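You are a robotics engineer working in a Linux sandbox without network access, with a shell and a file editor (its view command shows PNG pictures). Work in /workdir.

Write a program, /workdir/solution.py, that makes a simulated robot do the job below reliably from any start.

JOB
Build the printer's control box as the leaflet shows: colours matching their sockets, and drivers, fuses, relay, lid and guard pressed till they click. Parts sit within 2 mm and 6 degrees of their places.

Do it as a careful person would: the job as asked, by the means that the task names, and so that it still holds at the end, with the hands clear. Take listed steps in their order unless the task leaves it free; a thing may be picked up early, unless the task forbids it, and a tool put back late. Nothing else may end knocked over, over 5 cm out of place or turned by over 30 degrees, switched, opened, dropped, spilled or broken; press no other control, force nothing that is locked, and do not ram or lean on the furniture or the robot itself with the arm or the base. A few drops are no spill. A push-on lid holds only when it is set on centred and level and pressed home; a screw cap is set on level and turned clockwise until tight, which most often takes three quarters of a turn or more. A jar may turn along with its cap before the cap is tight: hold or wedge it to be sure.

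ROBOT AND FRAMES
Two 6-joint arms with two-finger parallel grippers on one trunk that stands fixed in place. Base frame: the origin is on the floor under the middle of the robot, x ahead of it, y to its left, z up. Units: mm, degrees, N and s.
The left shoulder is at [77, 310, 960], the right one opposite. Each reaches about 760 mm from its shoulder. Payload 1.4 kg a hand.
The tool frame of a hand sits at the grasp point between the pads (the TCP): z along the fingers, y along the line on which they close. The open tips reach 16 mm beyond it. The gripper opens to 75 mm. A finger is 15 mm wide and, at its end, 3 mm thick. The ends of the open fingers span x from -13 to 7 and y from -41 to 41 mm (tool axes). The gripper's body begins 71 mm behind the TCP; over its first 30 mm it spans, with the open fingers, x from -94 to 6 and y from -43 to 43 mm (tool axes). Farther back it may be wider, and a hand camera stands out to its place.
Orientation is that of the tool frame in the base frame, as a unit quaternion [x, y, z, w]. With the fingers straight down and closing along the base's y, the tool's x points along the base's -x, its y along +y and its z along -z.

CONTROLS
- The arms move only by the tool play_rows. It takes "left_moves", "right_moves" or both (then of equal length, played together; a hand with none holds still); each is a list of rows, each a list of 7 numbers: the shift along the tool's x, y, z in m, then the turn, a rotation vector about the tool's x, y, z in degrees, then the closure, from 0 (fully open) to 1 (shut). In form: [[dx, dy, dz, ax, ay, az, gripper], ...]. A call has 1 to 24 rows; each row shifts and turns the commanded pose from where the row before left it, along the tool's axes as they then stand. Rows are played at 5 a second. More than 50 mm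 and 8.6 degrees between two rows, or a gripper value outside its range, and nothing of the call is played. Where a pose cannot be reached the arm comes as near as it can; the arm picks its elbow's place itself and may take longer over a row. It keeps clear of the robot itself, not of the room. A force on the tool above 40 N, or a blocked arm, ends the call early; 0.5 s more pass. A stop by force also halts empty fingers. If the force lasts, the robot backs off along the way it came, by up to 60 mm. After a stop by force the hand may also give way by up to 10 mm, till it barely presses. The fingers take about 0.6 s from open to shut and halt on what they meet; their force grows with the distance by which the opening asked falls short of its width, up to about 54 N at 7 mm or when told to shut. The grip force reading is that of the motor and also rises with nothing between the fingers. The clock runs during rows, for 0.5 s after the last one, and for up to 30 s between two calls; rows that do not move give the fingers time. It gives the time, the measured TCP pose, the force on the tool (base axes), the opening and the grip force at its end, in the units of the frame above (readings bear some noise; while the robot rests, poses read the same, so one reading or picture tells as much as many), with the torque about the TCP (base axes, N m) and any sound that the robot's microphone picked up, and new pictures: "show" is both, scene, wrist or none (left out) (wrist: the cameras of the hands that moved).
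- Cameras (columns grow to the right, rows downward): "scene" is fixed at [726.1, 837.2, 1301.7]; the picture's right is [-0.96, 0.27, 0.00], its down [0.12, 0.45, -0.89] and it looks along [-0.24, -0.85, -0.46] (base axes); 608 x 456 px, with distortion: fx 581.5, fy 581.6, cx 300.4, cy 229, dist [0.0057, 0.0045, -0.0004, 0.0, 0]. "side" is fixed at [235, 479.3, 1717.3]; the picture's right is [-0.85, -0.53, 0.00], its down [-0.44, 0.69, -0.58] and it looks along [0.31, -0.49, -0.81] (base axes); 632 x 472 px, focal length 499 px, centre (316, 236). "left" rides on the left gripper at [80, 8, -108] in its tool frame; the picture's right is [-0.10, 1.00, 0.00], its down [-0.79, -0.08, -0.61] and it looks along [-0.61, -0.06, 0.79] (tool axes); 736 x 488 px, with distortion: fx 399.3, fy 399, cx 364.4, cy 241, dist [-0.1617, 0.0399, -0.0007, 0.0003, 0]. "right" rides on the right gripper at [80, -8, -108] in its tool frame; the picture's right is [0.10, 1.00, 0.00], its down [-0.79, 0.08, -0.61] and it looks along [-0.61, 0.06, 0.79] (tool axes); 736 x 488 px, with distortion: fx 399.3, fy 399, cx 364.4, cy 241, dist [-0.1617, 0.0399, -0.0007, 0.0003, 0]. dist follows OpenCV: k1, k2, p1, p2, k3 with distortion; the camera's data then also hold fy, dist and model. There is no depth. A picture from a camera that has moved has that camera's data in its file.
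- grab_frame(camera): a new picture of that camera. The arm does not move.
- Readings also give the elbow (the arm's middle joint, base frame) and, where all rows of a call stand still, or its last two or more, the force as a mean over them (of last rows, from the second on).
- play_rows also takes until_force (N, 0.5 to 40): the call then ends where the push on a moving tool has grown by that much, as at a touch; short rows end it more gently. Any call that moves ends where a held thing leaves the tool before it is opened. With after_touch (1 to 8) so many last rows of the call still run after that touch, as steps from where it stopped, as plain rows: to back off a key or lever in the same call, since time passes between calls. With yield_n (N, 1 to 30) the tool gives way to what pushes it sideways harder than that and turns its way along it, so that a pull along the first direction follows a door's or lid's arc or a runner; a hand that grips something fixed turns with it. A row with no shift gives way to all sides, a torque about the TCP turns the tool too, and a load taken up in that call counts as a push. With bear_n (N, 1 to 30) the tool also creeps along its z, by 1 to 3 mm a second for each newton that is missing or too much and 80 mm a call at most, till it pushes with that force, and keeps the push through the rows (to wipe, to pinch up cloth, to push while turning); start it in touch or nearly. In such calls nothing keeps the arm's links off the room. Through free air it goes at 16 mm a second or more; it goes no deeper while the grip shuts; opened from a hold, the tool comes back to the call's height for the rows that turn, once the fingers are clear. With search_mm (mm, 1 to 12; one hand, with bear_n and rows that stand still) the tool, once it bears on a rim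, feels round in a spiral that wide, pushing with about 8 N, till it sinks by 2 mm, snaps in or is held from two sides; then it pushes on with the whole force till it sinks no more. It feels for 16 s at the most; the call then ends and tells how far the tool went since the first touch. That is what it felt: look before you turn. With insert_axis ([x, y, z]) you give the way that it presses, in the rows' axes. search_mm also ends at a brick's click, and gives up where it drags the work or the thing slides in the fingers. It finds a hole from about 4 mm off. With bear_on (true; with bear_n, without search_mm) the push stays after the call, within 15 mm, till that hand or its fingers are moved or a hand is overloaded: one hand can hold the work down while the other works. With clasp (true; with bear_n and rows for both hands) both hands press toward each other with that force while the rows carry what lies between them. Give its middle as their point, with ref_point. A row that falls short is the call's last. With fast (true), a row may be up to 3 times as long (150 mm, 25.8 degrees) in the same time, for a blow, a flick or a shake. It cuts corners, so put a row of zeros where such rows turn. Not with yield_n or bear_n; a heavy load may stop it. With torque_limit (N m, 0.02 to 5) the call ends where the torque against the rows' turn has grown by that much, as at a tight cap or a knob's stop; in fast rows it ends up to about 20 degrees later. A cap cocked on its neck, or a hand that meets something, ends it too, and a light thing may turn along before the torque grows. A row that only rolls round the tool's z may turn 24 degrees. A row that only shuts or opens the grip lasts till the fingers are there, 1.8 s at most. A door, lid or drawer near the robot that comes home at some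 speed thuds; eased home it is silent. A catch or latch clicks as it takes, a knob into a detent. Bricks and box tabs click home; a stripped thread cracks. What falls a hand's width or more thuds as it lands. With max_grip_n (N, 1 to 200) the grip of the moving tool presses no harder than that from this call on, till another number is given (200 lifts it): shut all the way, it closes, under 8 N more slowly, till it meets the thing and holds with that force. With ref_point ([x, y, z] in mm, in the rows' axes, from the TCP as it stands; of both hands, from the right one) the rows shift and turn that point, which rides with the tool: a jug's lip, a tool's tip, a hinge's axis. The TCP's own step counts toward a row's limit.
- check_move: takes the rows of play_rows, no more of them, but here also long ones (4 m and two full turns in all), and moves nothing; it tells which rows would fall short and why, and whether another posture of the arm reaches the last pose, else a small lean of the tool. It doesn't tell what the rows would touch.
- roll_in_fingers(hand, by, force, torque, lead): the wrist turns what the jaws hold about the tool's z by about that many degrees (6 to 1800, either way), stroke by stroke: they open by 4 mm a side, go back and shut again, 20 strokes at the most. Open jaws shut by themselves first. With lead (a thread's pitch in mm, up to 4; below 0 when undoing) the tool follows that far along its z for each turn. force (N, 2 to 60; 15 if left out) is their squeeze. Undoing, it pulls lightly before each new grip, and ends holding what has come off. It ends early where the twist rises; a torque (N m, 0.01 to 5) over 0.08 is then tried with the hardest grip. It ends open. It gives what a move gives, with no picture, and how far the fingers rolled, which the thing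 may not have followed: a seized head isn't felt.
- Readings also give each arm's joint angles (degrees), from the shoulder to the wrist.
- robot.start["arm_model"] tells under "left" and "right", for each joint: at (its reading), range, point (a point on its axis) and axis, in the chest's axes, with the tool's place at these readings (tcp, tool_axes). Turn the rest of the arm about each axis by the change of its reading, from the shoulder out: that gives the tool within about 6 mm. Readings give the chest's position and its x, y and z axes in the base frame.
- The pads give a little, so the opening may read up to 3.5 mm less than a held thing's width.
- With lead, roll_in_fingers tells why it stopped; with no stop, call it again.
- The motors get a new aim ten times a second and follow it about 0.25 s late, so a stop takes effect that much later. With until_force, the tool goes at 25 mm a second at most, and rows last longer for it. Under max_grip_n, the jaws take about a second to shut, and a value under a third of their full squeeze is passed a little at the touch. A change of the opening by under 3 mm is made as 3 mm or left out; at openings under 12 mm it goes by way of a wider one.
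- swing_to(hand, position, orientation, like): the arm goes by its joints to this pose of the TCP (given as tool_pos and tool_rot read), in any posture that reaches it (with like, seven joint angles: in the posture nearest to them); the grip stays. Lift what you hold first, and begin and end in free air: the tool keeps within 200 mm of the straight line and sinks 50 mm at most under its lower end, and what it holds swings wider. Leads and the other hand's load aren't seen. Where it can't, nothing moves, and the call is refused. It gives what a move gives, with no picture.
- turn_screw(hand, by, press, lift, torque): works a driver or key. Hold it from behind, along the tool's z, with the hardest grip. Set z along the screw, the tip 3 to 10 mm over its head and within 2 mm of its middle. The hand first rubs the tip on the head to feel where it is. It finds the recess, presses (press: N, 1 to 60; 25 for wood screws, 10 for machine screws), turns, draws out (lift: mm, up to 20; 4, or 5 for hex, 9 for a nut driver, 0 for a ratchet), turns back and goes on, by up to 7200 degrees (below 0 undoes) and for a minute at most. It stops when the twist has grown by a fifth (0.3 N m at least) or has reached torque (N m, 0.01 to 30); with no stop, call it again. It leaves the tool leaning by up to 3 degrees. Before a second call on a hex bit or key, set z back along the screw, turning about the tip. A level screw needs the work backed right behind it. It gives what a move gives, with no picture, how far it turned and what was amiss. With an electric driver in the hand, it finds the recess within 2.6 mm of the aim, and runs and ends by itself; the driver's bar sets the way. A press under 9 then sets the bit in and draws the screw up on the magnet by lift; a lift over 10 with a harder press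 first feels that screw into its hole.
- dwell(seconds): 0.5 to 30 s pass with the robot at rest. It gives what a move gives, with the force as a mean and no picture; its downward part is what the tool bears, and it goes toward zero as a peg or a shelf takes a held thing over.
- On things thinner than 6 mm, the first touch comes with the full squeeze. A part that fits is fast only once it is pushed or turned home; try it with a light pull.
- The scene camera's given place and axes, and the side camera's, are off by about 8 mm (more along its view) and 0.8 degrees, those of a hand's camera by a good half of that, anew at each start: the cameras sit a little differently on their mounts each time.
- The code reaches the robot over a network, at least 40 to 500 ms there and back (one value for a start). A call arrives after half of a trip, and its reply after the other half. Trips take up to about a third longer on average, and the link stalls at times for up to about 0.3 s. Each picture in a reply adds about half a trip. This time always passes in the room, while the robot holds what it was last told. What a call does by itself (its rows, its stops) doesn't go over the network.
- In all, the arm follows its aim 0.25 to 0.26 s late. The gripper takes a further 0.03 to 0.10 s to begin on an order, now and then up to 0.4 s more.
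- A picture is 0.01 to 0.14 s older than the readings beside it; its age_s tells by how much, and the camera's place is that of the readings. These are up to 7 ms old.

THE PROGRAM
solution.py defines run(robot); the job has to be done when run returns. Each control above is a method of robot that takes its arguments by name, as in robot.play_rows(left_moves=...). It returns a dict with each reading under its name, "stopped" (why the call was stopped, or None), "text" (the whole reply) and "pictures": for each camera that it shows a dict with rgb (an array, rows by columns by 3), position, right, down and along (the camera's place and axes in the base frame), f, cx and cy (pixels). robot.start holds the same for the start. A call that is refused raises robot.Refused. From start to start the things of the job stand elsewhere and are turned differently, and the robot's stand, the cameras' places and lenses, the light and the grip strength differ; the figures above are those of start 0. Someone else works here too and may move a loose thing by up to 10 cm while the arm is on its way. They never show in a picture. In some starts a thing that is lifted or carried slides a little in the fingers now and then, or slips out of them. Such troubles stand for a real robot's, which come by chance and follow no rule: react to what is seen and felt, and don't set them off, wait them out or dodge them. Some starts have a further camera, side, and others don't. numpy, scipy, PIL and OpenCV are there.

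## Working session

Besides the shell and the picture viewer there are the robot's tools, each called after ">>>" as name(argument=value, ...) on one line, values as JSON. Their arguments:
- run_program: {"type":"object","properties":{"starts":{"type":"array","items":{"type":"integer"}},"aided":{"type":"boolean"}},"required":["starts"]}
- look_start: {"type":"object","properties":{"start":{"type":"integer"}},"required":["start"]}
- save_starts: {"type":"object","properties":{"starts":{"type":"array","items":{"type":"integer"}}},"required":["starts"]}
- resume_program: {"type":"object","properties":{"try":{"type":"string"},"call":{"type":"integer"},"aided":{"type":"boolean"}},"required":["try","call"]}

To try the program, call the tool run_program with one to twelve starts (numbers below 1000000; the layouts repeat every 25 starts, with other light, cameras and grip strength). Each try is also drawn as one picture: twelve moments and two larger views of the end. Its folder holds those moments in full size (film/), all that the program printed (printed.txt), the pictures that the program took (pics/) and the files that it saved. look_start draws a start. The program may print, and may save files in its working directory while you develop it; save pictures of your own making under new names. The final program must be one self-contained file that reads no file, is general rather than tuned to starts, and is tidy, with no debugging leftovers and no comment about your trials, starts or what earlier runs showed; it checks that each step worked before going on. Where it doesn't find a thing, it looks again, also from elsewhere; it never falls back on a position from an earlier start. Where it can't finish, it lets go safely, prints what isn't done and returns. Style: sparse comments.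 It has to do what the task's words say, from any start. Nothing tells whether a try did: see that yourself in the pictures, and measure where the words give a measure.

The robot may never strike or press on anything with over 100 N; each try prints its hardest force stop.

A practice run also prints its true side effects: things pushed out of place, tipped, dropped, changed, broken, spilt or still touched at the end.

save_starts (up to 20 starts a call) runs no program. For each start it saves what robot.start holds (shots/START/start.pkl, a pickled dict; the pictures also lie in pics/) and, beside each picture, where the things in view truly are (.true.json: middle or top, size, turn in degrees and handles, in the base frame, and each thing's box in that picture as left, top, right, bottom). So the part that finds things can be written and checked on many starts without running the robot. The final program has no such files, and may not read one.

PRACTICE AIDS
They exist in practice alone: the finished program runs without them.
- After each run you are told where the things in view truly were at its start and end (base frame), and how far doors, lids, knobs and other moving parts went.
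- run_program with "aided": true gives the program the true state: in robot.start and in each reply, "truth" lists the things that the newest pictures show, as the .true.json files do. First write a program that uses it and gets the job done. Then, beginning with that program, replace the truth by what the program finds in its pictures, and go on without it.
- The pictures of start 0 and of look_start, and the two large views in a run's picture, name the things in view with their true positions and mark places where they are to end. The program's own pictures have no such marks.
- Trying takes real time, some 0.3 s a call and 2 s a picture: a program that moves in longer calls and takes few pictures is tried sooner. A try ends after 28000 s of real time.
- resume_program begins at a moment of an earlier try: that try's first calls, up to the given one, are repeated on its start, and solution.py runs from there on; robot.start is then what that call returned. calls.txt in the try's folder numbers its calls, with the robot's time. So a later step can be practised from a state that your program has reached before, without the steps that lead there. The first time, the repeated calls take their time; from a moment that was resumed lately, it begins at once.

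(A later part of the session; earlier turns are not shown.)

>>> run_program(starts=[0,9,10,11,12,13,15,16,17,18])

```text
start 0: the program crashed; ended at 1182 s after 464 calls; force stops 0; side effects: cb case on the floor; cb board on the floor; cb driver0 on the floor; cb driver1 on the floor; cb driver2 on the floor; cb driver3 on the floor; picture: runs/037_start0/film.png
truly, at the start (base frame, mm): controller case middle [602.0, -50.0, 761.0], turned -179.0 degrees; main board middle [539.0, 133.0, 765.0], turned -90.0 degrees; case fan middle [564.0, -421.0, 759.0], turned -38.0 degrees; stepper driver middle [505.0, 274.0, 765.0], turned -90.0 degrees; stepper driver middle [505.0, 232.0, 765.0], turned -90.0 degrees; stepper driver middle [570.0, 273.0, 765.0], turned -90.0 degrees; stepper driver middle [570.0, 231.0, 765.0], turned -90.0 degrees; blade fuse middle [505.0, 321.0, 764.0], turned -90.0 degrees; blade fuse middle [570.0, 321.0, 764.0], turned -90.0 degrees; relay middle [524.0, -511.0, 758.0], turned -102.0 degrees; case lid middle [529.0, -210.0, 781.0], turned -91.0 degrees; fan guard middle [560.0, -313.0, 758.0], turned -135.0 degrees; lid tray middle [524.0, -288.0, 754.0], turned -91.0 degrees; board tray middle [535.0, 211.0, 755.0], turned -90.0 degrees
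truly, at the end (base frame, mm): controller case middle [189.0, -587.0, 11.0], turned -97.0 degrees; main board middle [352.0, -316.0, 11.0], turned -82.0 degrees; case fan middle [614.0, -599.0, 759.0], turned -14.0 degrees; stepper driver middle [374.0, -325.0, 15.0], turned -82.0 degrees; stepper driver middle [368.0, -277.0, 15.0], turned -82.0 degrees; stepper driver middle [377.0, -349.0, 16.0], turned -82.0 degrees; stepper driver middle [371.0, -301.0, 15.0], turned -82.0 degrees; blade fuse middle [327.0, -281.0, 13.0], turned -82.0 degrees; blade fuse middle [286.0, 402.0, 944.0], turned -70.0 degrees; relay middle [576.0, -670.0, 758.0], turned 82.0 degrees; case lid middle [495.0, -422.0, 781.0], turned -66.0 degrees; fan guard middle [566.0, -502.0, 758.0], turned -110.0 degrees; board tray middle [289.0, 288.0, 922.0], turned -70.0 degrees; lid tray middle [523.0, -497.0, 754.0], turned -66.0 degrees; red lead middle [571.0, -685.0, 752.0]; green lead middle [558.0, -719.0, 752.0]
truly, parts that move: brass insert slides from 0 (shut) to 3 (open) mm: 0 at the start, 0 to 0 on the way, 0 at the end
Again with the board: the case is not where it was.
Again with the yellow fuse: the board is not where it was.
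Stopped: not found: case.
Traceback (most recent call last):
  File "solution.py", line 2040, in run
    if not RESUME: _run(_Counter(robot));print('t',CUR['t']);return
                   ~~~~^^^^^^^^^^^^^^^^^
  File "solution.py", line 1885, in run
    step()
    ~~~~^^
  File "solution.py", line 1876, in withdraw
    self.give_up_hold(arm)
    ~~~~~~~~~~~~~~~~~^^^^^
  File "solution.py", line 1843, in give_up_hold
    plan = self.plan(part, *self.rests(part))
                            ~~~~~~~~~~^^^^^^
  File "solution.py", line 1578, in rests
    costs[k] -= 150 * bool(self.seating(part))
                           ~~~~~~~~~~~~^^^^^^
  File "solution.py", line 1789, in seating
    return self.plan(part, self.seats(part), tilts=(-40, 58) if part in self.fuses else (-16, 38))
                           ~~~~~~~~~~^^^^^^
  File "solution.py", line 1512, in seats
    return self.world.where(part.base) @ part.seat @ flat(0, 0, 0, np.arange(part.turns) * 360 / part.turns) @ part.lean
           ~~~~~~~~~~~~~~~~^^^^^^^^^^^
  File "solution.py", line 653, in where
    return self.locate(item, False)[0]
           ~~~~~~~~~~~^^^^^^^^^^^^^
  File "solution.py", line 647, in locate
    base, G = self.locate(item.parent)
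              ~~~~~~~~~~~^^^^^^^^^^^^^
  File "solution.py", line 648, in locate
    G[:, item.slot] += adjoint(base @ pose(item.T[:3, 3]))
                                           ~~~~~~^^^^^^^
TypeError: 'NoneType' object is not subscriptable

start 9: the program ran to its end; ended at 1026 s after 421 calls; force stops 0; side effects: none; picture: runs/037_start9/film.png
truly, at the start (base frame, mm): controller case middle [513.0, 6.0, 761.0], turned -15.0 degrees; main board middle [486.0, 196.0, 765.0], turned -89.0 degrees; case fan middle [518.0, -448.0, 755.0], turned 1.0 degrees; stepper driver middle [449.0, 335.0, 765.0], turned -89.0 degrees; stepper driver middle [449.0, 293.0, 765.0], turned -89.0 degrees; stepper driver middle [514.0, 336.0, 765.0], turned -89.0 degrees; stepper driver middle [514.0, 294.0, 765.0], turned -89.0 degrees; blade fuse middle [448.0, 383.0, 764.0], turned -89.0 degrees; blade fuse middle [513.0, 384.0, 764.0], turned -89.0 degrees; relay middle [484.0, -386.0, 762.0], turned 73.0 degrees; case lid middle [470.0, -163.0, 781.0], turned -92.0 degrees; fan guard middle [413.0, -375.0, 758.0], turned -27.0 degrees; lid tray middle [463.0, -241.0, 754.0], turned -92.0 degrees; board tray middle [480.0, 274.0, 755.0], turned -89.0 degrees; battery cell middle [610.0, 490.0, 759.0], turned 0.0 degrees; battery cell middle [620.0, 525.0, 759.0], turned 0.0 degrees
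truly, at the end (base frame, mm): controller case middle [410.0, 33.0, 761.0], turned -89.0 degrees; main board middle [410.0, 33.0, 772.0], turned -89.0 degrees; case fan middle [410.0, 33.0, 811.0], turned 91.0 degrees; stepper driver middle [430.0, 69.0, 776.0], turned -89.0 degrees; stepper driver middle [431.0, 45.0, 776.0], turned -89.0 degrees; stepper driver middle [432.0, -3.0, 776.0], turned -89.0 degrees; stepper driver middle [431.0, 21.0, 776.0], turned -89.0 degrees; blade fuse middle [389.0, 70.0, 774.0], turned -89.0 degrees; blade fuse middle [389.0, 52.0, 774.0], turned -89.0 degrees; relay middle [391.0, 1.0, 776.0], turned -89.0 degrees; case lid middle [410.0, 33.0, 795.0], turned -89.0 degrees; fan guard middle [410.0, 33.0, 821.0], turned -89.0 degrees; red lead middle [483.0, -520.0, 752.0]; board tray middle [479.0, 274.0, 755.0], turned -89.0 degrees; lid tray middle [463.0, -241.0, 754.0], turned -92.0 degrees; green lead middle [483.0, -588.0, 752.0]
truly, parts that move: brass insert slides from 0 (shut) to 3 (open) mm: 0 at the start, 0 to 0 on the way, 0 at the end
The control box is built.
t 1025.8

start 10: the program ran to its end; ended at 1054 s after 443 calls; force stops 0; side effects: none; picture: runs/037_start10/film.png
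truly, at the start (base frame, mm): controller case middle [485.0, -49.0, 761.0], turned 7.0 degrees; main board middle [456.0, 143.0, 765.0], turned -89.0 degrees; case fan middle [433.0, -363.0, 759.0], turned 46.0 degrees; stepper driver middle [419.0, 283.0, 765.0], turned -89.0 degrees; stepper driver middle [420.0, 241.0, 765.0], turned -89.0 degrees; stepper driver middle [484.0, 284.0, 765.0], turned -89.0 degrees; stepper driver middle [485.0, 242.0, 765.0], turned -89.0 degrees; blade fuse middle [418.0, 330.0, 764.0], turned -89.0 degrees; blade fuse middle [483.0, 331.0, 764.0], turned -89.0 degrees; relay middle [591.0, -366.0, 758.0], turned 159.0 degrees; case lid middle [424.0, -235.0, 781.0], turned 103.0 degrees; fan guard middle [515.0, -350.0, 758.0], turned 149.0 degrees; board tray middle [450.0, 221.0, 755.0], turned -89.0 degrees; lid tray middle [451.0, -325.0, 754.0], turned -89.0 degrees; red lead middle [483.0, -570.0, 752.0]; green lead middle [483.0, -638.0, 752.0]
truly, at the end (base frame, mm): controller case middle [394.0, -23.0, 761.0], turned -90.0 degrees; main board middle [394.0, -23.0, 772.0], turned -90.0 degrees; case fan middle [394.0, -23.0, 811.0], turned 91.0 degrees; stepper driver middle [415.0, -59.0, 776.0], turned -90.0 degrees; stepper driver middle [415.0, -11.0, 776.0], turned -90.0 degrees; stepper driver middle [414.0, -35.0, 776.0], turned -90.0 degrees; stepper driver middle [414.0, 13.0, 776.0], turned -90.0 degrees; blade fuse middle [373.0, 15.0, 774.0], turned -90.0 degrees; blade fuse middle [374.0, -3.0, 774.0], turned -90.0 degrees; relay middle [374.0, -55.0, 776.0], turned 90.0 degrees; case lid middle [394.0, -23.0, 795.0], turned 90.0 degrees; fan guard middle [394.0, -23.0, 821.0], turned -180.0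 degrees; lid tray middle [451.0, -325.0, 754.0], turned -89.0 degrees; board tray middle [450.0, 221.0, 755.0], turned -89.0 degrees; red lead middle [483.0, -570.0, 752.0]; green lead middle [483.0, -638.0, 752.0]
truly, parts that move: brass insert slides from 0 (shut) to 3 (open) mm: 0 at the start, 0 to 0 on the way, 0 at the end
The control box is built.
t 1053.9

start 11: the program ran to its end; ended at 1021 s after 412 calls; force stops 0; side effects: none; picture: runs/037_start11/film.png
truly, at the start (base frame, mm): controller case middle [457.0, 36.0, 761.0], turned -151.0 degrees; main board middle [466.0, 247.0, 765.0], turned -94.0 degrees; case fan middle [450.0, -318.0, 759.0], turned -32.0 degrees; stepper driver middle [442.0, 389.0, 765.0], turned -94.0 degrees; stepper driver middle [439.0, 348.0, 765.0], turned -94.0 degrees; stepper driver middle [507.0, 384.0, 765.0], turned -94.0 degrees; stepper driver middle [503.0, 343.0, 765.0], turned -94.0 degrees; blade fuse middle [445.0, 437.0, 764.0], turned -94.0 degrees; blade fuse middle [510.0, 432.0, 764.0], turned -94.0 degrees; relay middle [546.0, -375.0, 762.0], turned 132.0 degrees; case lid middle [433.0, -141.0, 781.0], turned -41.0 degrees; fan guard middle [512.0, -272.0, 758.0], turned -87.0 degrees; lid tray middle [470.0, -237.0, 754.0], turned -87.0 degrees; board tray middle [467.0, 325.0, 755.0], turned -94.0 degrees
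truly, at the end (base frame, mm): controller case middle [409.0, 34.0, 761.0], turned -89.0 degrees; main board middle [408.0, 34.0, 772.0], turned -89.0 degrees; case fan middle [409.0, 34.0, 811.0], turned -89.0 degrees; stepper driver middle [429.0, 70.0, 776.0], turned -89.0 degrees; stepper driver middle [430.0, 22.0, 776.0], turned -89.0 degrees; stepper driver middle [429.0, 46.0, 776.0], turned -89.0 degrees; stepper driver middle [430.0, -2.0, 776.0], turned -89.0 degrees; blade fuse middle [388.0, 72.0, 774.0], turned -89.0 degrees; blade fuse middle [389.0, 54.0, 774.0], turned -89.0 degrees; relay middle [389.0, 2.0, 776.0], turned -89.0 degrees; case lid middle [409.0, 34.0, 795.0], turned -89.0 degrees; fan guard middle [409.0, 34.0, 821.0], turned 1.0 degrees; board tray middle [467.0, 325.0, 755.0], turned -94.0 degrees; red lead middle [483.0, -470.0, 752.0]; green lead middle [483.0, -538.0, 752.0]; lid tray middle [470.0, -237.0, 754.0], turned -87.0 degrees
truly, parts that move: brass insert slides from 0 (shut) to 3 (open) mm: 0 at the start, 0 to 0 on the way, 0 at the end; test fan turns from 0 (shut) to 360 (open) degrees: 0 at the start, 0 to 0 on the way, 0 at the end
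Again with the fan: the fan is not where it was.
The control box is built.
t 1021.2

start 12: the program ran to its end; ended at 1034 s after 365 calls; force stops 0; side effects: none; picture: runs/037_start12/film.png
truly, at the start (base frame, mm): controller case middle [526.0, -32.0, 761.0], turned 159.0 degrees; main board middle [412.0, 206.0, 765.0], turned -96.0 degrees; case fan middle [435.0, -322.0, 759.0], turned -110.0 degrees; stepper driver middle [390.0, 348.0, 765.0], turned -96.0 degrees; stepper driver middle [386.0, 307.0, 765.0], turned -96.0 degrees; stepper driver middle [455.0, 342.0, 765.0], turned -96.0 degrees; stepper driver middle [451.0, 300.0, 765.0], turned -96.0 degrees; blade fuse middle [395.0, 396.0, 764.0], turned -96.0 degrees; blade fuse middle [460.0, 390.0, 764.0], turned -96.0 degrees; relay middle [472.0, -422.0, 762.0], turned -6.0 degrees; case lid middle [417.0, -209.0, 781.0], turned -88.0 degrees; fan guard middle [396.0, -421.0, 758.0], turned -169.0 degrees; lid tray middle [416.0, -287.0, 754.0], turned -88.0 degrees; board tray middle [414.0, 284.0, 755.0], turned -96.0 degrees; battery cell middle [560.0, 490.0, 759.0], turned 0.0 degrees; battery cell middle [570.0, 525.0, 759.0], turned 0.0 degrees
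truly, at the end (base frame, mm): controller case middle [365.0, -15.0, 761.0], turned -96.0 degrees; main board middle [365.0, -15.0, 772.0], turned -96.0 degrees; case fan middle [365.0, -15.0, 811.0], turned -96.0 degrees; stepper driver middle [385.0, -29.0, 776.0], turned -96.0 degrees; stepper driver middle [382.0, -53.0, 776.0], turned -96.0 degrees; stepper driver middle [390.0, 19.0, 776.0], turned -96.0 degrees; stepper driver middle [387.0, -5.0, 776.0], turned -96.0 degrees; blade fuse middle [349.0, 25.0, 774.0], turned -96.0 degrees; blade fuse middle [348.0, 7.0, 774.0], turned -96.0 degrees; relay middle [342.0, -45.0, 776.0], turned -97.0 degrees; case lid middle [365.0, -15.0, 795.0], turned -96.0 degrees; fan guard middle [365.0, -15.0, 821.0], turned -6.0 degrees; lid tray middle [416.0, -287.0, 754.0], turned -88.0 degrees; board tray middle [415.0, 284.0, 755.0], turned -96.0 degrees; red lead middle [433.0, -520.0, 752.0]; green lead middle [433.0, -588.0, 752.0]
truly, parts that move: brass insert slides from 0 (shut) to 3 (open) mm: 0 at the start, 0 to 0 on the way, 0 at the end; cell charger test button slides from 0 (shut) to 3 (open) mm: -0 at the start, -0 to -0 on the way, -0 at the end
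The control box is built.
t 1034.1

start 13: the program ran to its end; ended at 953 s after 389 calls; force stops 0; side effects: none; picture: runs/037_start13/film.png
truly, at the start (base frame, mm): controller case middle [519.0, -11.0, 761.0], turned -16.0 degrees; main board middle [466.0, 160.0, 765.0], turned -89.0 degrees; case fan middle [468.0, -369.0, 759.0], turned -43.0 degrees; stepper driver middle [429.0, 299.0, 765.0], turned -89.0 degrees; stepper driver middle [430.0, 257.0, 765.0], turned -89.0 degrees; stepper driver middle [494.0, 300.0, 765.0], turned -89.0 degrees; stepper driver middle [495.0, 258.0, 765.0], turned -89.0 degrees; blade fuse middle [429.0, 347.0, 764.0], turned -89.0 degrees; blade fuse middle [494.0, 348.0, 764.0], turned -89.0 degrees; relay middle [429.0, -422.0, 762.0], turned 131.0 degrees; case lid middle [483.0, -171.0, 781.0], turned -176.0 degrees; fan guard middle [505.0, -308.0, 758.0], turned -91.0 degrees; board tray middle [460.0, 238.0, 755.0], turned -89.0 degrees; lid tray middle [465.0, -270.0, 754.0], turned -91.0 degrees; brass insert middle [630.0, 340.0, 772.0], slid to 0.0 (shut 0.0, open 3.0); sensor block middle [630.0, 340.0, 761.0], turned -82.0 degrees
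truly, at the end (base frame, mm): controller case middle [403.0, -2.0, 761.0], turned -90.0 degrees; main board middle [403.0, -2.0, 772.0], turned -90.0 degrees; case fan middle [403.0, -2.0, 811.0], turned 90.0 degrees; stepper driver middle [424.0, -14.0, 776.0], turned -90.0 degrees; stepper driver middle [424.0, 10.0, 776.0], turned -91.0 degrees; stepper driver middle [424.0, -38.0, 776.0], turned -90.0 degrees; stepper driver middle [424.0, 34.0, 776.0], turned -90.0 degrees; blade fuse middle [383.0, 36.0, 774.0], turned -91.0 degrees; blade fuse middle [383.0, 18.0, 774.0], turned -91.0 degrees; relay middle [383.0, -33.0, 776.0], turned 90.0 degrees; case lid middle [403.0, -2.0, 795.0], turned 90.0 degrees; fan guard middle [403.0, -2.0, 821.0], turned 0.0 degrees; lid tray middle [465.0, -272.0, 754.0], turned -91.0 degrees; red lead middle [483.0, -520.0, 752.0]; board tray middle [460.0, 238.0, 755.0], turned -89.0 degrees; green lead middle [483.0, -588.0, 752.0]
truly, parts that move: brass insert slides from 0 (shut) to 3 (open) mm: 0 at the start, 0 to 0 on the way, 0 at the end
The control box is built.
t 953.4

start 15: the program ran to its end; ended at 1225 s after 544 calls; force stops 0; side effects: none; picture: runs/037_start15/film.png
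truly, at the start (base frame, mm): controller case middle [545.0, 95.0, 761.0], turned -173.0 degrees; main board middle [453.0, 290.0, 765.0], turned -92.0 degrees; case fan middle [422.0, -363.0, 755.0], turned 30.0 degrees; stepper driver middle [422.0, 431.0, 765.0], turned -92.0 degrees; stepper driver middle [421.0, 389.0, 765.0], turned -92.0 degrees; stepper driver middle [487.0, 429.0, 765.0], turned -92.0 degrees; stepper driver middle [486.0, 387.0, 765.0], turned -92.0 degrees; blade fuse middle [424.0, 479.0, 764.0], turned -92.0 degrees; blade fuse middle [489.0, 477.0, 764.0], turned -92.0 degrees; relay middle [420.0, -319.0, 758.0], turned 78.0 degrees; case lid middle [470.0, -65.0, 781.0], turned -90.0 degrees; fan guard middle [496.0, -211.0, 758.0], turned 135.0 degrees; red lead middle [483.0, -420.0, 752.0]; green lead middle [483.0, -488.0, 752.0]; blue lead middle [483.0, -556.0, 752.0]; red plug middle [574.0, -403.0, 755.0], turned 1.0 degrees
truly, at the end (base frame, mm): controller case middle [397.0, 100.0, 761.0], turned -89.0 degrees; main board middle [398.0, 100.0, 772.0], turned -89.0 degrees; case fan middle [397.0, 99.0, 811.0], turned 91.0 degrees; stepper driver middle [418.0, 112.0, 776.0], turned -89.0 degrees; stepper driver middle [419.0, 88.0, 776.0], turned -89.0 degrees; stepper driver middle [418.0, 136.0, 776.0], turned -89.0 degrees; stepper driver middle [419.0, 64.0, 776.0], turned -89.0 degrees; blade fuse middle [377.0, 138.0, 774.0], turned -89.0 degrees; blade fuse middle [377.0, 120.0, 774.0], turned -89.0 degrees; relay middle [378.0, 68.0, 776.0], turned -88.0 degrees; case lid middle [397.0, 100.0, 795.0], turned -89.0 degrees; fan guard middle [397.0, 100.0, 821.0], turned -179.0 degrees; board tray middle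 [449.0, 367.0, 755.0], turned -91.0 degrees; red lead middle [483.0, -420.0, 752.0]; green lead middle [483.0, -488.0, 752.0]; blue lead middle [483.0, -556.0, 752.0]
truly, parts that move: brass insert slides from 0 (shut) to 3 (open) mm: 0 at the start, 0 to 0 on the way, 0 at the end
The control box is built.
t 1224.6

start 16: the program ran to its end; ended at 1245 s after 467 calls; force stops 0; side effects: none; picture: runs/037_start16/film.png
truly, at the start (base frame, mm): controller case middle [531.0, -108.0, 761.0], turned 86.0 degrees; main board middle [509.0, 107.0, 765.0], turned -89.0 degrees; case fan middle [474.0, -432.0, 759.0], turned -90.0 degrees; stepper driver middle [471.0, 246.0, 765.0], turned -89.0 degrees; stepper driver middle [472.0, 204.0, 765.0], turned -89.0 degrees; stepper driver middle [536.0, 247.0, 765.0], turned -89.0 degrees; stepper driver middle [537.0, 205.0, 765.0], turned -89.0 degrees; blade fuse middle [470.0, 294.0, 764.0], turned -89.0 degrees; blade fuse middle [535.0, 295.0, 764.0], turned -89.0 degrees; relay middle [520.0, -408.0, 762.0], turned 55.0 degrees; case lid middle [519.0, -316.0, 781.0], turned -90.0 degrees; fan guard middle [459.0, -501.0, 758.0], turned -148.0 degrees; board tray middle [502.0, 185.0, 755.0], turned -89.0 degrees; lid tray middle [514.0, -394.0, 754.0], turned -90.0 degrees; battery cell middle [660.0, 390.0, 759.0], turned 0.0 degrees; battery cell middle [670.0, 425.0, 759.0], turned 0.0 degrees
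truly, at the end (base frame, mm): controller case middle [450.0, -53.0, 761.0], turned -91.0 degrees; main board middle [450.0, -53.0, 772.0], turned -91.0 degrees; case fan middle [450.0, -53.0, 811.0], turned -1.0 degrees; stepper driver middle [471.0, -41.0, 776.0], turned -91.0 degrees; stepper driver middle [471.0, -89.0, 776.0], turned -91.0 degrees; stepper driver middle [471.0, -65.0, 776.0], turned -91.0 degrees; stepper driver middle [472.0, -17.0, 776.0], turned -91.0 degrees; blade fuse middle [430.0, -14.0, 774.0], turned -91.0 degrees; blade fuse middle [430.0, -32.0, 774.0], turned -91.0 degrees; relay middle [430.0, -84.0, 776.0], turned 89.0 degrees; case lid middle [450.0, -53.0, 795.0], turned -91.0 degrees; fan guard middle [450.0, -53.0, 821.0], turned -91.0 degrees; lid tray middle [514.0, -394.0, 754.0], turned -90.0 degrees; board tray middle [502.0, 185.0, 755.0], turned -89.0 degrees; red lead middle [533.0, -620.0, 752.0]; battery cell middle [660.0, 390.0, 759.0], turned 0.0 degrees
truly, parts that move: brass insert slides from 0 (shut) to 3 (open) mm: 0 at the start, 0 to 0 on the way, 0 at the end; test fan turns from 0 (shut) to 360 (open) degrees: 0 at the start, 0 to 0 on the way, 0 at the end
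Again with the lid: the lid lies elsewhere.
The control box is built.
t 1245.0

start 17: the program ran to its end; ended at 1274 s after 590 calls; force stops 0; side effects: none; picture: runs/037_start17/film.png
truly, at the start (base frame, mm): controller case middle [463.0, 45.0, 761.0], turned 28.0 degrees; main board middle [399.0, 254.0, 765.0], turned -90.0 degrees; case fan middle [379.0, -340.0, 759.0], turned -110.0 degrees; stepper driver middle [365.0, 394.0, 765.0], turned -90.0 degrees; stepper driver middle [365.0, 352.0, 765.0], turned -90.0 degrees; stepper driver middle [430.0, 394.0, 765.0], turned -90.0 degrees; stepper driver middle [430.0, 352.0, 765.0], turned -90.0 degrees; blade fuse middle [366.0, 442.0, 764.0], turned -90.0 degrees; blade fuse middle [431.0, 442.0, 764.0], turned -90.0 degrees; relay middle [363.0, -285.0, 762.0], turned -163.0 degrees; case lid middle [446.0, -158.0, 781.0], turned -19.0 degrees; fan guard middle [469.0, -275.0, 758.0], turned 87.0 degrees; board tray middle [395.0, 332.0, 755.0], turned -90.0 degrees; lid tray middle [422.0, -227.0, 754.0], turned -90.0 degrees; brass insert middle [580.0, 390.0, 772.0], slid to 0.0 (shut 0.0, open 3.0); sensor block middle [580.0, 390.0, 761.0], turned -82.0 degrees
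truly, at the end (base frame, mm): controller case middle [358.0, 45.0, 761.0], turned -98.0 degrees; main board middle [358.0, 45.0, 772.0], turned -98.0 degrees; case fan middle [358.0, 45.0, 811.0], turned 172.0 degrees; stepper driver middle [377.0, 30.0, 776.0], turned -98.0 degrees; stepper driver middle [374.0, 7.0, 776.0], turned -98.0 degrees; stepper driver middle [384.0, 78.0, 776.0], turned -98.0 degrees; stepper driver middle [381.0, 54.0, 776.0], turned -98.0 degrees; blade fuse middle [344.0, 86.0, 774.0], turned -98.0 degrees; blade fuse middle [341.0, 68.0, 774.0], turned -98.0 degrees; relay middle [334.0, 16.0, 776.0], turned 81.0 degrees; case lid middle [358.0, 45.0, 795.0], turned -98.0 degrees; fan guard middle [358.0, 45.0, 821.0], turned 172.0 degrees; board tray middle [395.0, 332.0, 755.0], turned -90.0 degrees; red lead middle [433.0, -470.0, 752.0]; green lead middle [433.0, -538.0, 752.0]; lid tray middle [422.0, -227.0, 754.0], turned -90.0 degrees
truly, parts that move: brass insert slides from 0 (shut) to 3 (open) mm: 0 at the start, 0 to 0 on the way, 0 at the end; test fan turns from 0 (shut) to 360 (open) degrees: 0 at the start, 0 to 0 on the way, 0 at the end
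The control box is built.
t 1273.5

start 18: the program ran to its end; ended at 1086 s after 427 calls; force stops 0; side effects: none; picture: runs/037_start18/film.png
truly, at the start (base frame, mm): controller case middle [600.0, -7.0, 761.0], turned -13.0 degrees; main board middle [532.0, 196.0, 765.0], turned -87.0 degrees; case fan middle [501.0, -399.0, 759.0], turned 105.0 degrees; stepper driver middle [490.0, 334.0, 765.0], turned -87.0 degrees; stepper driver middle [492.0, 292.0, 765.0], turned -87.0 degrees; stepper driver middle [555.0, 337.0, 765.0], turned -87.0 degrees; stepper driver middle [557.0, 295.0, 765.0], turned -87.0 degrees; blade fuse middle [488.0, 382.0, 764.0], turned -87.0 degrees; blade fuse middle [553.0, 385.0, 764.0], turned -87.0 degrees; relay middle [594.0, -464.0, 758.0], turned 117.0 degrees; case lid middle [527.0, -170.0, 781.0], turned 171.0 degrees; fan guard middle [543.0, -321.0, 758.0], turned 72.0 degrees; red lead middle [533.0, -520.0, 752.0]; green lead middle [533.0, -588.0, 752.0]; board tray middle [523.0, 274.0, 755.0], turned -87.0 degrees; lid tray middle [524.0, -262.0, 754.0], turned -90.0 degrees
truly, at the end (base frame, mm): controller case middle [467.0, 27.0, 761.0], turned -90.0 degrees; main board middle [467.0, 27.0, 772.0], turned -90.0 degrees; case fan middle [467.0, 27.0, 811.0], turned 180.0 degrees; stepper driver middle [488.0, 63.0, 776.0], turned -90.0 degrees; stepper driver middle [488.0, 39.0, 776.0], turned -90.0 degrees; stepper driver middle [488.0, 15.0, 776.0], turned -90.0 degrees; stepper driver middle [488.0, -9.0, 776.0], turned -89.0 degrees; blade fuse middle [447.0, 65.0, 774.0], turned -90.0 degrees; blade fuse middle [448.0, 47.0, 774.0], turned -91.0 degrees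; relay middle [447.0, -5.0, 776.0], turned -90.0 degrees; case lid middle [467.0, 27.0, 795.0], turned 90.0 degrees; fan guard middle [467.0, 27.0, 821.0], turned 90.0 degrees; lid tray middle [524.0, -262.0, 754.0], turned -90.0 degrees; board tray middle [523.0, 274.0, 755.0], turned -87.0 degrees; red lead middle [533.0, -520.0, 752.0]; green lead middle [533.0, -588.0, 752.0]
truly, parts that move: brass insert slides from 0 (shut) to 3 (open) mm: 0 at the start, 0 to 0 on the way, 0 at the end
The control box is built.
t 1085.4
```

View /workdir/runs/037_start0/film.png

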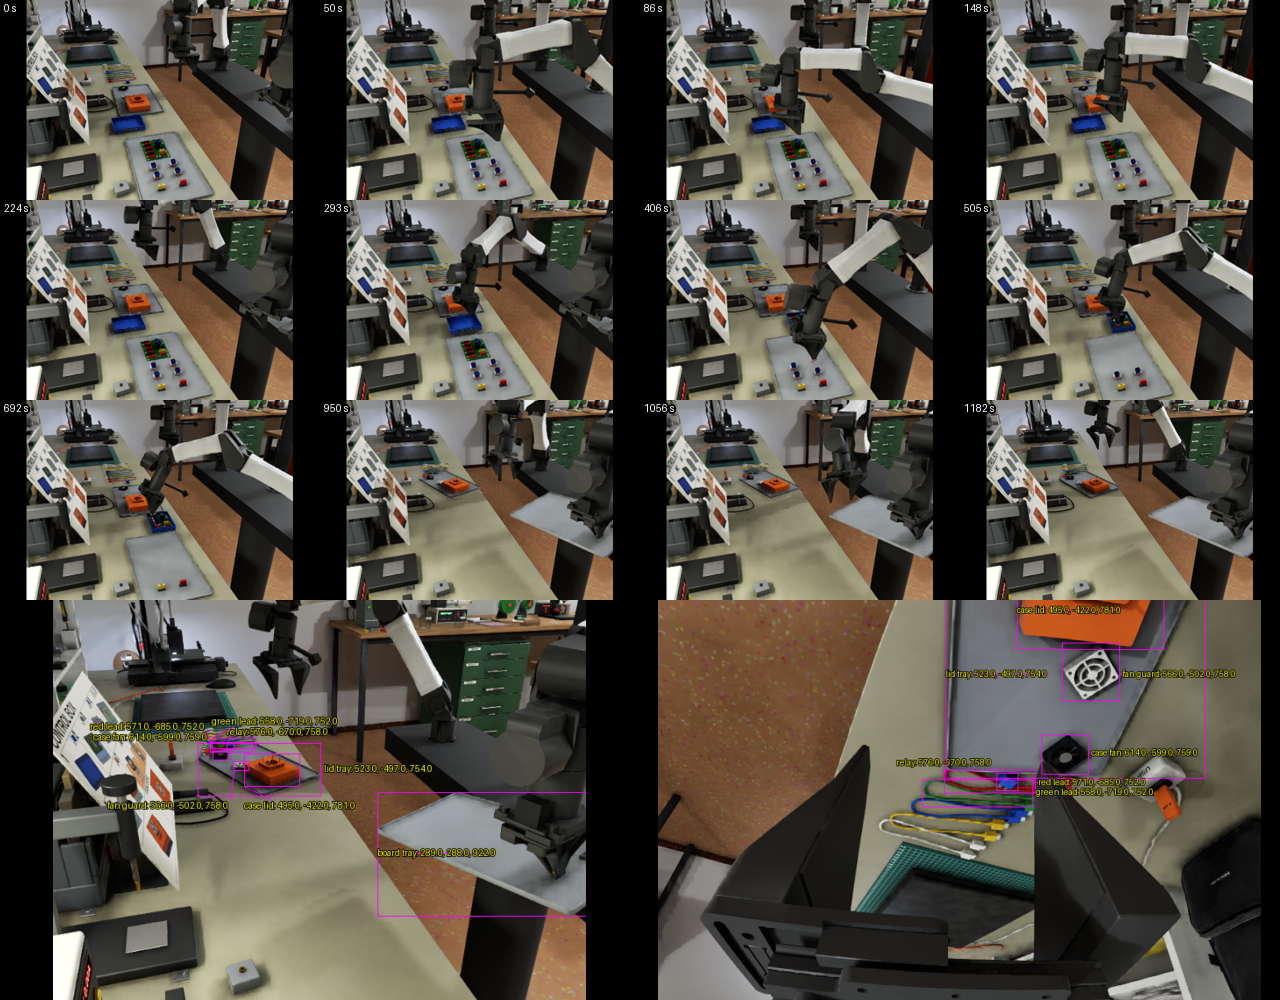

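```bash
cd /workdir && cat dev/hooks.py dev/fl.sh dev/lk.py && ls runs/037_start0 && grep -n "yellow" runs/037_start0/printed.txt | head -20
```

```text
import pickle, time
np.set_printoptions(precision=2, suppress=True, linewidth=190)
LOOKS=[];VERB=[1];CUR={}
_match=World.match
def match(self,view,model,T,S,others,slack=5):
    f=_match(self,view,model,T,S,others,slack);CUR.setdefault('fits',[]).append(f);return f
World.match=match
_track=World.track
def track(self,arm,view,thing,widen=True):
    CUR['fits']=[];r=_track(self,arm,view,thing,widen)
    if widen or r is False and thing.colour!=SLATE: (CUR['log'].append if CUR.get('inlook') else lambda t:LOG('      +',t))('%s %s'%(thing.name,'-' if r is None else ('' if r else 'NO ')+'/'.join('%.2f,s%.0f'%(f.score,f.surprise) for f in CUR['fits'] if f is not None and f.seen)+' n%d'%CUR['fits'][0].seen))
    return r
World.track=track
_look=Arm.look
def look(self,*things,also=()):
    CUR['log']=[];CUR['inlook']=1;r=_look(self,*things,also=also);CUR['inlook']=0;w=self.world
    things=(*things,*[t.base for t in things if t.parent is self and t.base])
    items=[(t.model,w.relative(self,t)[0]) for t in (*things,*also) if w.known(t)]
    others=[s for s in w.screens(self) if not any(s[0] is m and np.allclose(s[1],T) for m,T in items)]
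    n=len(LOOKS);LOOKS.append(1)
    cv2.imwrite('look%03d.jpg'%n,draw(self.last,items,1.5,[40,20,824,532],others=others),[1,88])
    with open('looks.pkl','ab') as fh: pickle.dump(dict(n=n,hand=self.name,q=self.q,width=self.width,pic=CUR.get('pic'+self.name),x=w.x.copy(),P=w.P.astype('f4'),call=self.robot.__dict__.get('n',0),cam=w.locate(self)[0],tool=self.tool(),things={t.name:(w.where(t),getattr(t.parent,'name',None)) for t in w.things if w.known(t)}),fh)
    if VERB[0]: LOG('  look%03d'%n,self.name[0],'; '.join(CUR['log']))
    return r
Arm.look=look
_read=Arm.read
def read(self,reply,pictures=True):
    _read(self,reply,pictures);CUR['t']=reply['time'];CUR['reply']=reply
    if 'truth' in reply: CUR['truth']=reply['truth']
    if self.view is not None: CUR['pic'+self.name]=reply['pictures'][self.name]
    extra=[l for l in reply['text'].split('\n') if not l.startswith(('left_','right_','chest','time','left joints','right joints','truth','stops so far'))]
    if extra and pictures: LOG('   >>',extra)
Arm.read=read
_f=[]
def LOG(*a):
    with open('log.txt','a') as fh: print('%6.1f'%CUR.get('t',0),*a,file=fh)

def err(A,B): return untwist(inv(A)@B)*[1,1,1,57.3,57.3,57.3]
def wrapm(cls,name,fn):
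    old=getattr(cls,name)
    def new(self,*a,**k):
        t=CUR.get('t',0);c=time.process_time();r=old(self,*a,**k);CUR['dt']=CUR.get('t',0)-t;CUR['cpu']=time.process_time()-c;fn(self,r,*a,**k);return r
    setattr(cls,name,new)
_nudge=Arm.nudge
def nudge(self,dq,show=False):
    q=self.q;d=self.drag.copy();_nudge(self,dq,show);CUR['nn']=CUR.get('nn',0)+1
    with open('nudges.pkl','ab') as fh: pickle.dump((self.name,q,dq,self.q-q,d,self.force,CUR['nn']),fh)
Arm.nudge=nudge
def _cr(s,r,*a,**k): LOG('  creep',r,CUR.get('nn',0));CUR['nn']=0
wrapm(Arm,'creep',_cr)
def _pl(s,r,part,places,*a,**k):
    if sys._getframe(3).f_code.co_name=='rests': return
    if r is None: LOG('PLAN',part.name,None,len(places),'cpu %.1f'%CUR['cpu']);return
    A=s.world.where(part)@r.grasp;B=r.place@r.grasp;CUR['seat']=None
    LOG('PLAN',part.name,r.arm.name,'w',r.width,'tilt %.0f %.0f'%(tilt_of(A),tilt_of(B)),r.arm.solve(A).round(),r.arm.solve(B).round(),'to',r.place[:3,3].round(),'yaw %.0f up %.2f'%(heading(r.place),r.place[2,2]),'cpu %.1f'%CUR['cpu'])
wrapm(Job,'plan',_pl)
wrapm(Job,'take',lambda s,r,part,plan:LOG(' took',part.name,plan.arm.width,err(inv(plan.grasp),s.in_hand(part))))
wrapm(Job,'set_down',lambda s,r,part:LOG(' set',part.name,err(part.plan.place,s.world.where(part))))
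_gap=Job.gap
def gap(s,part,seat): CUR['gap']=(s,part,seat);return _gap(s,part,seat)
Job.gap=gap
def G(): return err(np.eye(4),_gap(*CUR['gap']))
wrapm(Job,'line_up',lambda s,r,part,seat,off:LOG(' lined',part.name,np.round(off,1),G()))
wrapm(Arm,'sink',lambda s,r,mm:LOG('  sink',G()[:3] if 'gap' in CUR else '',s.force))
wrapm(Arm,'press',lambda s,r,f,p,w:LOG('  press',f,'%.2f'%(G()[2]+GIVE*f),G()[:2],s.force))

import sys, types, io
class _Counter:
    def __init__(s,robot): s.r=robot;s.n=0;s.start=robot.start;s.Refused=robot.Refused
    def __getattr__(s,k):
        f=getattr(s.r,k)
        def g(**a): s.n+=1;return f(**a)
        return g
def save_state(job,tag):
    sys.modules[__name__]=types.SimpleNamespace(**globals())
    class P(pickle.Pickler):
        def persistent_id(s,o): return 'robot' if o is job.robot else 'view' if isinstance(o,View) else None
    with open('state_%03d_%s.pkl'%(job.robot.n,tag.replace(' ','')),'wb') as fh: P(fh).dump(job)
def load_state(fn,robot):
    class U(pickle.Unpickler):
        def persistent_load(s,p): return robot if p=='robot' else None
        def find_class(s,m,n): return globals()[n] if m.startswith('<') else super().find_class(m,n)
    return U(open(fn,'rb')).load()

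def _id(s,r,arm,view,thing,point):
    b=s.best;LOG('  ident',thing.name,point.round(),None if r is None else 'lead %.0f'%r,'' if b is None else '%.2f c%.2f n%d s%.0f'%(b.score,b.colours,b.seen,b.surprise),'' if thing.T is None else 'yaw %.0f up %s'%(heading(thing.T),thing.T[2,:3].round(1)),'cpu %.1f'%CUR['cpu'])
wrapm(Finder,'identify',_id)
wrapm(Finder,'find_tray',lambda s,r,a,v,t:r and LOG('  tray',t.T[:3,3].round(),round(heading(t.T))))
wrapm(Job,'is_home',lambda s,r,arm,part,seat:LOG('HOME' if r else 'NOT HOME',part.name,G()))
wrapm(Job,'search',lambda s,r,near:CUR['dt'] and LOG('SEARCHED %.0fs cpu %.0f'%(CUR['dt'],CUR['cpu'])))
_install=Job.install
def install(s,part): save_state(s,part.name);_install(s,part)
Job.install=install
_recover=Job.recover
def recover(s,t): LOG('TROUBLE',t);return _recover(s,t)
Job.recover=recover
_run=run
def run(robot):
    if not RESUME: _run(_Counter(robot));print('t',CUR['t']);return
    robot=_Counter(robot);robot.n=int(RESUME.split('state_')[1][:3]);job=refresh(load_state(RESUME,robot))
    def build(job):
        while job.todo: job.install(job.todo[0]);job.todo.pop(0)
    cls=Job;cls.build=build;cls.__init__=lambda *a:None;cls.__new__=lambda *a:job
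    if 'before' in globals(): before(job)
    _run(robot);print('t',CUR['t'])
def refresh(job):
    r=types.SimpleNamespace(start=pickle.load(open('/workdir/shots/0/start.pkl','rb')));new=Job(r)
    for a,b in zip(job.world.things,new.world.things):
        for k,v in vars(b).items():
            if k not in('T','parent','slot','base','plan'): setattr(a,k,v)
    for k,v in vars(new).items():
        if k not in vars(job): setattr(job,k,v)
    for a in job.arms:
        a.shapes={}
        for k,v in vars(new.left).items():
            if k not in vars(a): setattr(a,k,v)
    return job
RESUME=None
# fl.sh RUN FROM N : condensed log
awk -v p="$2" '$0~p{f=1} f' runs/$1/log.txt | grep -v "PLAN.*None 2 \|creep\|look... . $\|+ board NO\|+ case\|SEARCHED\|took.*\[-*0\. .*0\.\]" | cut -c8-${4:-150} | head -$3; echo ......
import sys,cv2,numpy as np,glob
exec(open('/workdir/dev/show.py').read())
d=glob.glob('/workdir/runs/%s*'%sys.argv[1])[0];ns=[int(a) for a in sys.argv[2].split(',')];mode=sys.argv[3] if len(sys.argv)>3 else 'f'
ims=[cv2.imread(f'{d}/look{n:03d}.jpg') for n in ns]
if mode=='c': sheet([i[250:700,340:840] for i in ims],3,'/workdir/v/a.png',label=ns)
else: sheet(ims,2 if len(ns)<5 else 3,'/workdir/v/a.png',.7 if len(ns)<5 else .5,label=ns)
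calls.txt
film
film.png
log.txt
look000.jpg
look001.jpg
look002.jpg
look003.jpg
look004.jpg
look005.jpg
look006.jpg
look007.jpg
look008.jpg
look009.jpg
look010.jpg
look011.jpg
look012.jpg
look013.jpg
look014.jpg
look015.jpg
look016.jpg
look017.jpg
look018.jpg
look019.jpg
look020.jpg
look021.jpg
look022.jpg
look023.jpg
look024.jpg
look025.jpg
look026.jpg
look027.jpg
look028.jpg
look029.jpg
look030.jpg
look031.jpg
look032.jpg
look033.jpg
look034.jpg
look035.jpg
look036.jpg
look037.jpg
look038.jpg
look039.jpg
look040.jpg
look041.jpg
look042.jpg
look043.jpg
look044.jpg
look045.jpg
look046.jpg
look047.jpg
look048.jpg
look049.jpg
look050.jpg
look051.jpg
look052.jpg
look053.jpg
look054.jpg
look055.jpg
look056.jpg
look057.jpg
look058.jpg
look059.jpg
look060.jpg
look061.jpg
look062.jpg
look063.jpg
look064.jpg
look065.jpg
look066.jpg
look067.jpg
look068.jpg
look069.jpg
look070.jpg
look071.jpg
look072.jpg
look073.jpg
look074.jpg
look075.jpg
look076.jpg
look077.jpg
look078.jpg
look079.jpg
look080.jpg
look081.jpg
look082.jpg
look083.jpg
look084.jpg
look085.jpg
look086.jpg
look087.jpg
look088.jpg
look089.jpg
look090.jpg
look091.jpg
look092.jpg
look093.jpg
look094.jpg
look095.jpg
look096.jpg
look097.jpg
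look098.jpg
look099.jpg
look100.jpg
look101.jpg
look102.jpg
look103.jpg
look104.jpg
look105.jpg
look106.jpg
look107.jpg
look108.jpg
look109.jpg
look110.jpg
look111.jpg
look112.jpg
look113.jpg
look114.jpg
look115.jpg
look116.jpg
look117.jpg
look118.jpg
look119.jpg
look120.jpg
look121.jpg
look122.jpg
look123.jpg
look124.jpg
look125.jpg
look126.jpg
look127.jpg
look128.jpg
look129.jpg
look130.jpg
look131.jpg
look132.jpg
look133.jpg
look134.jpg
look135.jpg
look136.jpg
look137.jpg
look138.jpg
look139.jpg
look140.jpg
look141.jpg
look142.jpg
look143.jpg
look144.jpg
look145.jpg
look146.jpg
look147.jpg
look148.jpg
look149.jpg
look150.jpg
look151.jpg
look152.jpg
look153.jpg
look154.jpg
look155.jpg
look156.jpg
look157.jpg
look158.jpg
look159.jpg
look160.jpg
look161.jpg
look162.jpg
look163.jpg
look164.jpg
looks.pkl
nudges.pkl
pics
printed.txt
solution.py
state_002_board.pkl
state_104_driver1.pkl
state_133_driver2.pkl
state_169_driver3.pkl
state_215_driver4.pkl
state_266_redfuse.pkl
state_370_yellowfuse.pkl
2:Again with the yellow fuse: the board is not where it was.
```

```bash
cd /workdir && grep -n "" runs/037_start0/log.txt | awk '/PLAN red fuse/{f=1} f' | cut -c1-190 | head -170
```

```text
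247: 702.4 PLAN red fuse left w 6.3 tilt 6 6 [-2. 48. 82. 39. 92. -5.] [38. 57. 60. 51. 95. 34.] to [441.  13. 763.] yaw 90 up 1.00 cpu 0.0
248: 709.3   look097 l red fuse 0.80,s0 n51
249: 712.5   look098 l red fuse 0.44,s2/0.67,s6 n50
250: 715.7   look099 l red fuse 0.61,s1 n49
251: 728.6   creep True 9
252: 733.2   look100 l red fuse 0.58,s0 n26
253: 733.2  took red fuse 5.5 [ 0.02 -0.28  0.06  0.4  -0.03 -0.03]
254: 738.5   look101 l red fuse 0.55,s0/0.64,s1 n26
255: 738.5       + board 0.66,s1 n417
256: 741.3   look102 l red fuse 0.57,s0 n23
257: 741.3       + board 0.64,s1 n388
258: 754.3   creep True 9
259: 755.1   look103 l red fuse 0.67,s0 n26
260: 755.1       + board 0.63,s0 n390
261: 755.1   creep True 0
262: 756.1   look104 l red fuse 0.68,s0 n26
263: 756.1       + board 0.64,s0 n390
264: 756.1  lined red fuse [0. 0.] [-1.49 -1.39 12.33  0.3   0.05 -0.21]
265: 758.0   sink [-0.24  0.67  8.24] [-1.02  0.64  0.92]
266: 759.6   press 3 3.75 [1.27 2.56] [ 0.11 -0.09  1.16]
267: 761.2   press 7 1.90 [1.65 3.1 ] [ 2.72 -1.96 11.5 ]
268: 762.8   press 11 1.02 [1.71 3.35] [ 2.28 -1.62 14.78]
269: 764.3   press 15 0.03 [2.02 3.63] [ 1.07 -0.98 17.87]
270: 765.9   press 18 -0.80 [2.17 3.69] [ 1.99 -1.89 21.41]
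271: 767.5   press 21 -2.27 [3.02 5.32] [ 1.23 -1.58 23.62]
272: 769.1   press 24 -2.87 [3.08 5.79] [ 0.76 -1.22 26.15]
273: 770.7   press 27 -4.16 [3.22 6.24] [-0.17 -0.73 28.78]
274: 773.2   look105 l red fuse 0.51,s0/0.52,s1 n23
275: 773.2       + board 0.61,s0 n352
276: 775.7   look106 l case 0.75,s5 n283; board 0.62,s0 n351
277: 778.8   look107 l red fuse 0.67,s1 n26
278: 778.8       + board 0.64,s1 n401
279: 794.1   creep False 10
280: 794.1  lined red fuse [0. 0.] [ 0.1   0.64  7.52  0.19 -0.31  0.24]
281: 795.9   sink [0.46 1.78 4.37] [-1.66  1.02  0.87]
282: 797.4   press 3 3.75 [0.91 1.75] [ 1.84 -1.16  7.08]
283: 799.0   press 7 2.77 [1.19 1.95] [-0.17  0.19  9.3 ]
284: 800.6   press 11 2.35 [1.15 1.98] [ 2.24 -1.87 15.58]
285: 802.1   press 15 1.47 [1.13 2.23] [ 0.57 -0.67 17.75]
286: 803.7   press 18 0.57 [1.57 2.52] [ 1.47 -1.67 21.94]
287: 805.3   press 21 -0.02 [1.7  2.99] [-0.15 -0.54 24.03]
288: 806.9   press 24 -0.90 [1.75 3.56] [-1.68  0.41 26.02]
289: 808.5   press 27 -3.10 [2.27 4.6 ] [-0.66 -0.24 28.79]
290: 811.0   look108 l red fuse 0.63,s0 n23
291: 811.0       + board 0.62,s0 n358
292: 813.5   look109 l case 0.77,s2 n295; board 0.64,s0 n367
293: 816.5   look110 l red fuse 0.66,s0 n24
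294: 816.5       + board 0.63,s1 n396
295: 822.7   creep False 4
296: 825.8   look111 l red fuse 0.68,s0 n24
297: 825.8       + board 0.64,s0 n377
298: 830.5   creep True 3
299: 831.3   look112 l red fuse 0.80,s0 n27
300: 831.3       + board 0.63,s0 n388
301: 831.3  lined red fuse [-0.  1.] [-1.39 -0.35 13.    0.49  1.03 -0.05]
302: 833.2   sink [0.59 2.39 6.22] [-0.8   0.35  0.92]
303: 834.8   press 3 4.65 [1.2  2.79] [ 2.13 -1.62  7.35]
304: 836.4   press 7 3.88 [1.34 3.03] [ 1.5  -1.23 10.09]
305: 838.0   press 11 3.18 [1.38 2.97] [ 1.39 -1.11 14.31]
306: 839.6   press 15 2.32 [1.88 3.69] [-0.19 -0.65 17.67]
307: 841.1   press 18 1.86 [1.74 3.82] [-0.7   0.43 20.3 ]
308: 842.7   press 21 1.16 [1.69 4.11] [ 0.52 -0.9  23.28]
309: 844.3   press 24 -0.61 [2.39 5.61] [ 0.75 -1.12 25.97]
310: 845.9   press 27 -1.08 [2.16 5.56] [ 1.44 -1.64 29.1 ]
311: 848.4   look113 l red fuse 0.69,s0 n24
312: 848.4       + board 0.62,s1 n357
313: 850.9   look114 l case 0.76,s5 n285; board 0.62,s0 n360
314: 853.8   look115 l red fuse 0.65,s0 n27
315: 853.8       + board 0.65,s1 n405
316: 867.8   creep True 9
317: 868.5   look116 l red fuse 0.69,s0 n27
318: 868.5       + board 0.63,s0 n391
319: 868.5  lined red fuse [ 0. -1.] [-1.34 -2.69 12.27  0.13  1.06 -0.29]
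320: 870.5   sink [ 0.24 -0.22  5.5 ] [ 0.78 -0.54  2.57]
321: 872.1   press 3 3.89 [ 0.4  -0.08] [-0.66  0.42  5.36]
322: 873.6   press 7 1.31 [0.47 0.24] [ 0.77 -1.03 10.97]
323: 875.2    >> ['heard: snap']
324: 875.2   press 11 -1.92 [0.6  0.04] [ 2.06 -1.86 14.23]
325: 881.0   look117 l board 0.63,s1 n406; red fuse 0.81,s0 n46
326: 881.0 HOME red fuse [-0.04 -0.09  0.08  0.02  0.03  0.03]
327: 881.0 PLAN yellow fuse left w 6.3 tilt 12 12 [-1. 60. 59. 43. 92. -5.] [41. 54. 66. 44. 99. 36.] to [442.  -5. 765.] yaw 90 up 1.00 cpu 0.0
328: 886.5   look118 l yellow fuse 0.76,s27 n51
329: 889.8   look119 l yellow fuse 0.63,s4 n49
330: 892.9   look120 l yellow fuse 0.53,s0/0.55,s1 n48
331: 914.9   creep True 14
332: 919.5   look121 l yellow fuse 0.62,s1 n27
333: 919.5  took yellow fuse 6.6 [-0.29 -0.51  0.91  0.26 -0.16  0.19]
334: 925.0    >> ['heard: thud, thud, thud']
335: 926.0   look122 l yellow fuse 0.60,s0 n27
336: 926.0       + board NO 0.04,s0/0.04,s0/0.04,s0 n369
337: 926.0       + case NO 0.06,s0/0.06,s0/0.15,s34 n322
338: 926.0 TROUBLE the board is not where it was
339: 946.3   look123 r lid NO 0.01,s0 n323
340: 949.6   look124 r 
341: 952.8   look125 r 
342: 956.9   look126 r 
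343: 961.5   look127 r 
344: 965.3   look128 r lid NO 0.00,s0 n387
345: 969.7   look129 r 
346: 976.7   look130 r 
347: 980.2   look131 r 
348: 984.2   look132 r 
349: 992.9   look133 r 
350: 996.6   look134 r 
351:1005.5   look135 l 
352:1014.3   look136 r 
353:1021.4   look137 r lid NO 0.01,s0 n72
354:1024.7   look138 r 
355:1028.2   look139 r 
356:1032.6   look140 r 
357:1037.2   look141 r 
358:1041.1   look142 r lid NO 0.01,s0 n416
359:1045.8   look143 r 
360:1052.6   look144 r 
361:1056.3   look145 r 
362:1069.6   look146 l 
363:1078.9   look147 r 
364:1082.7   look148 r 
365:1091.9   look149 l 
366:1101.0   look150 r 
367:1109.0   look151 r 
368:1112.6   look152 r 
369:1116.2   look153 r 
370:1120.3   look154 r 
371:1125.1   look155 r 
372:1129.0   look156 r lid NO 0.01,s0 n384
373:1133.6   look157 r 
374:1142.9   look158 l 
375:1146.4   look159 l 
376:1150.6   look160 l 
377:1159.8   look161 r lid NO 0.01,s0 n175
378:1163.8   look162 r 
379:1172.9   look163 l 
380:1182.0   look164 r 
```

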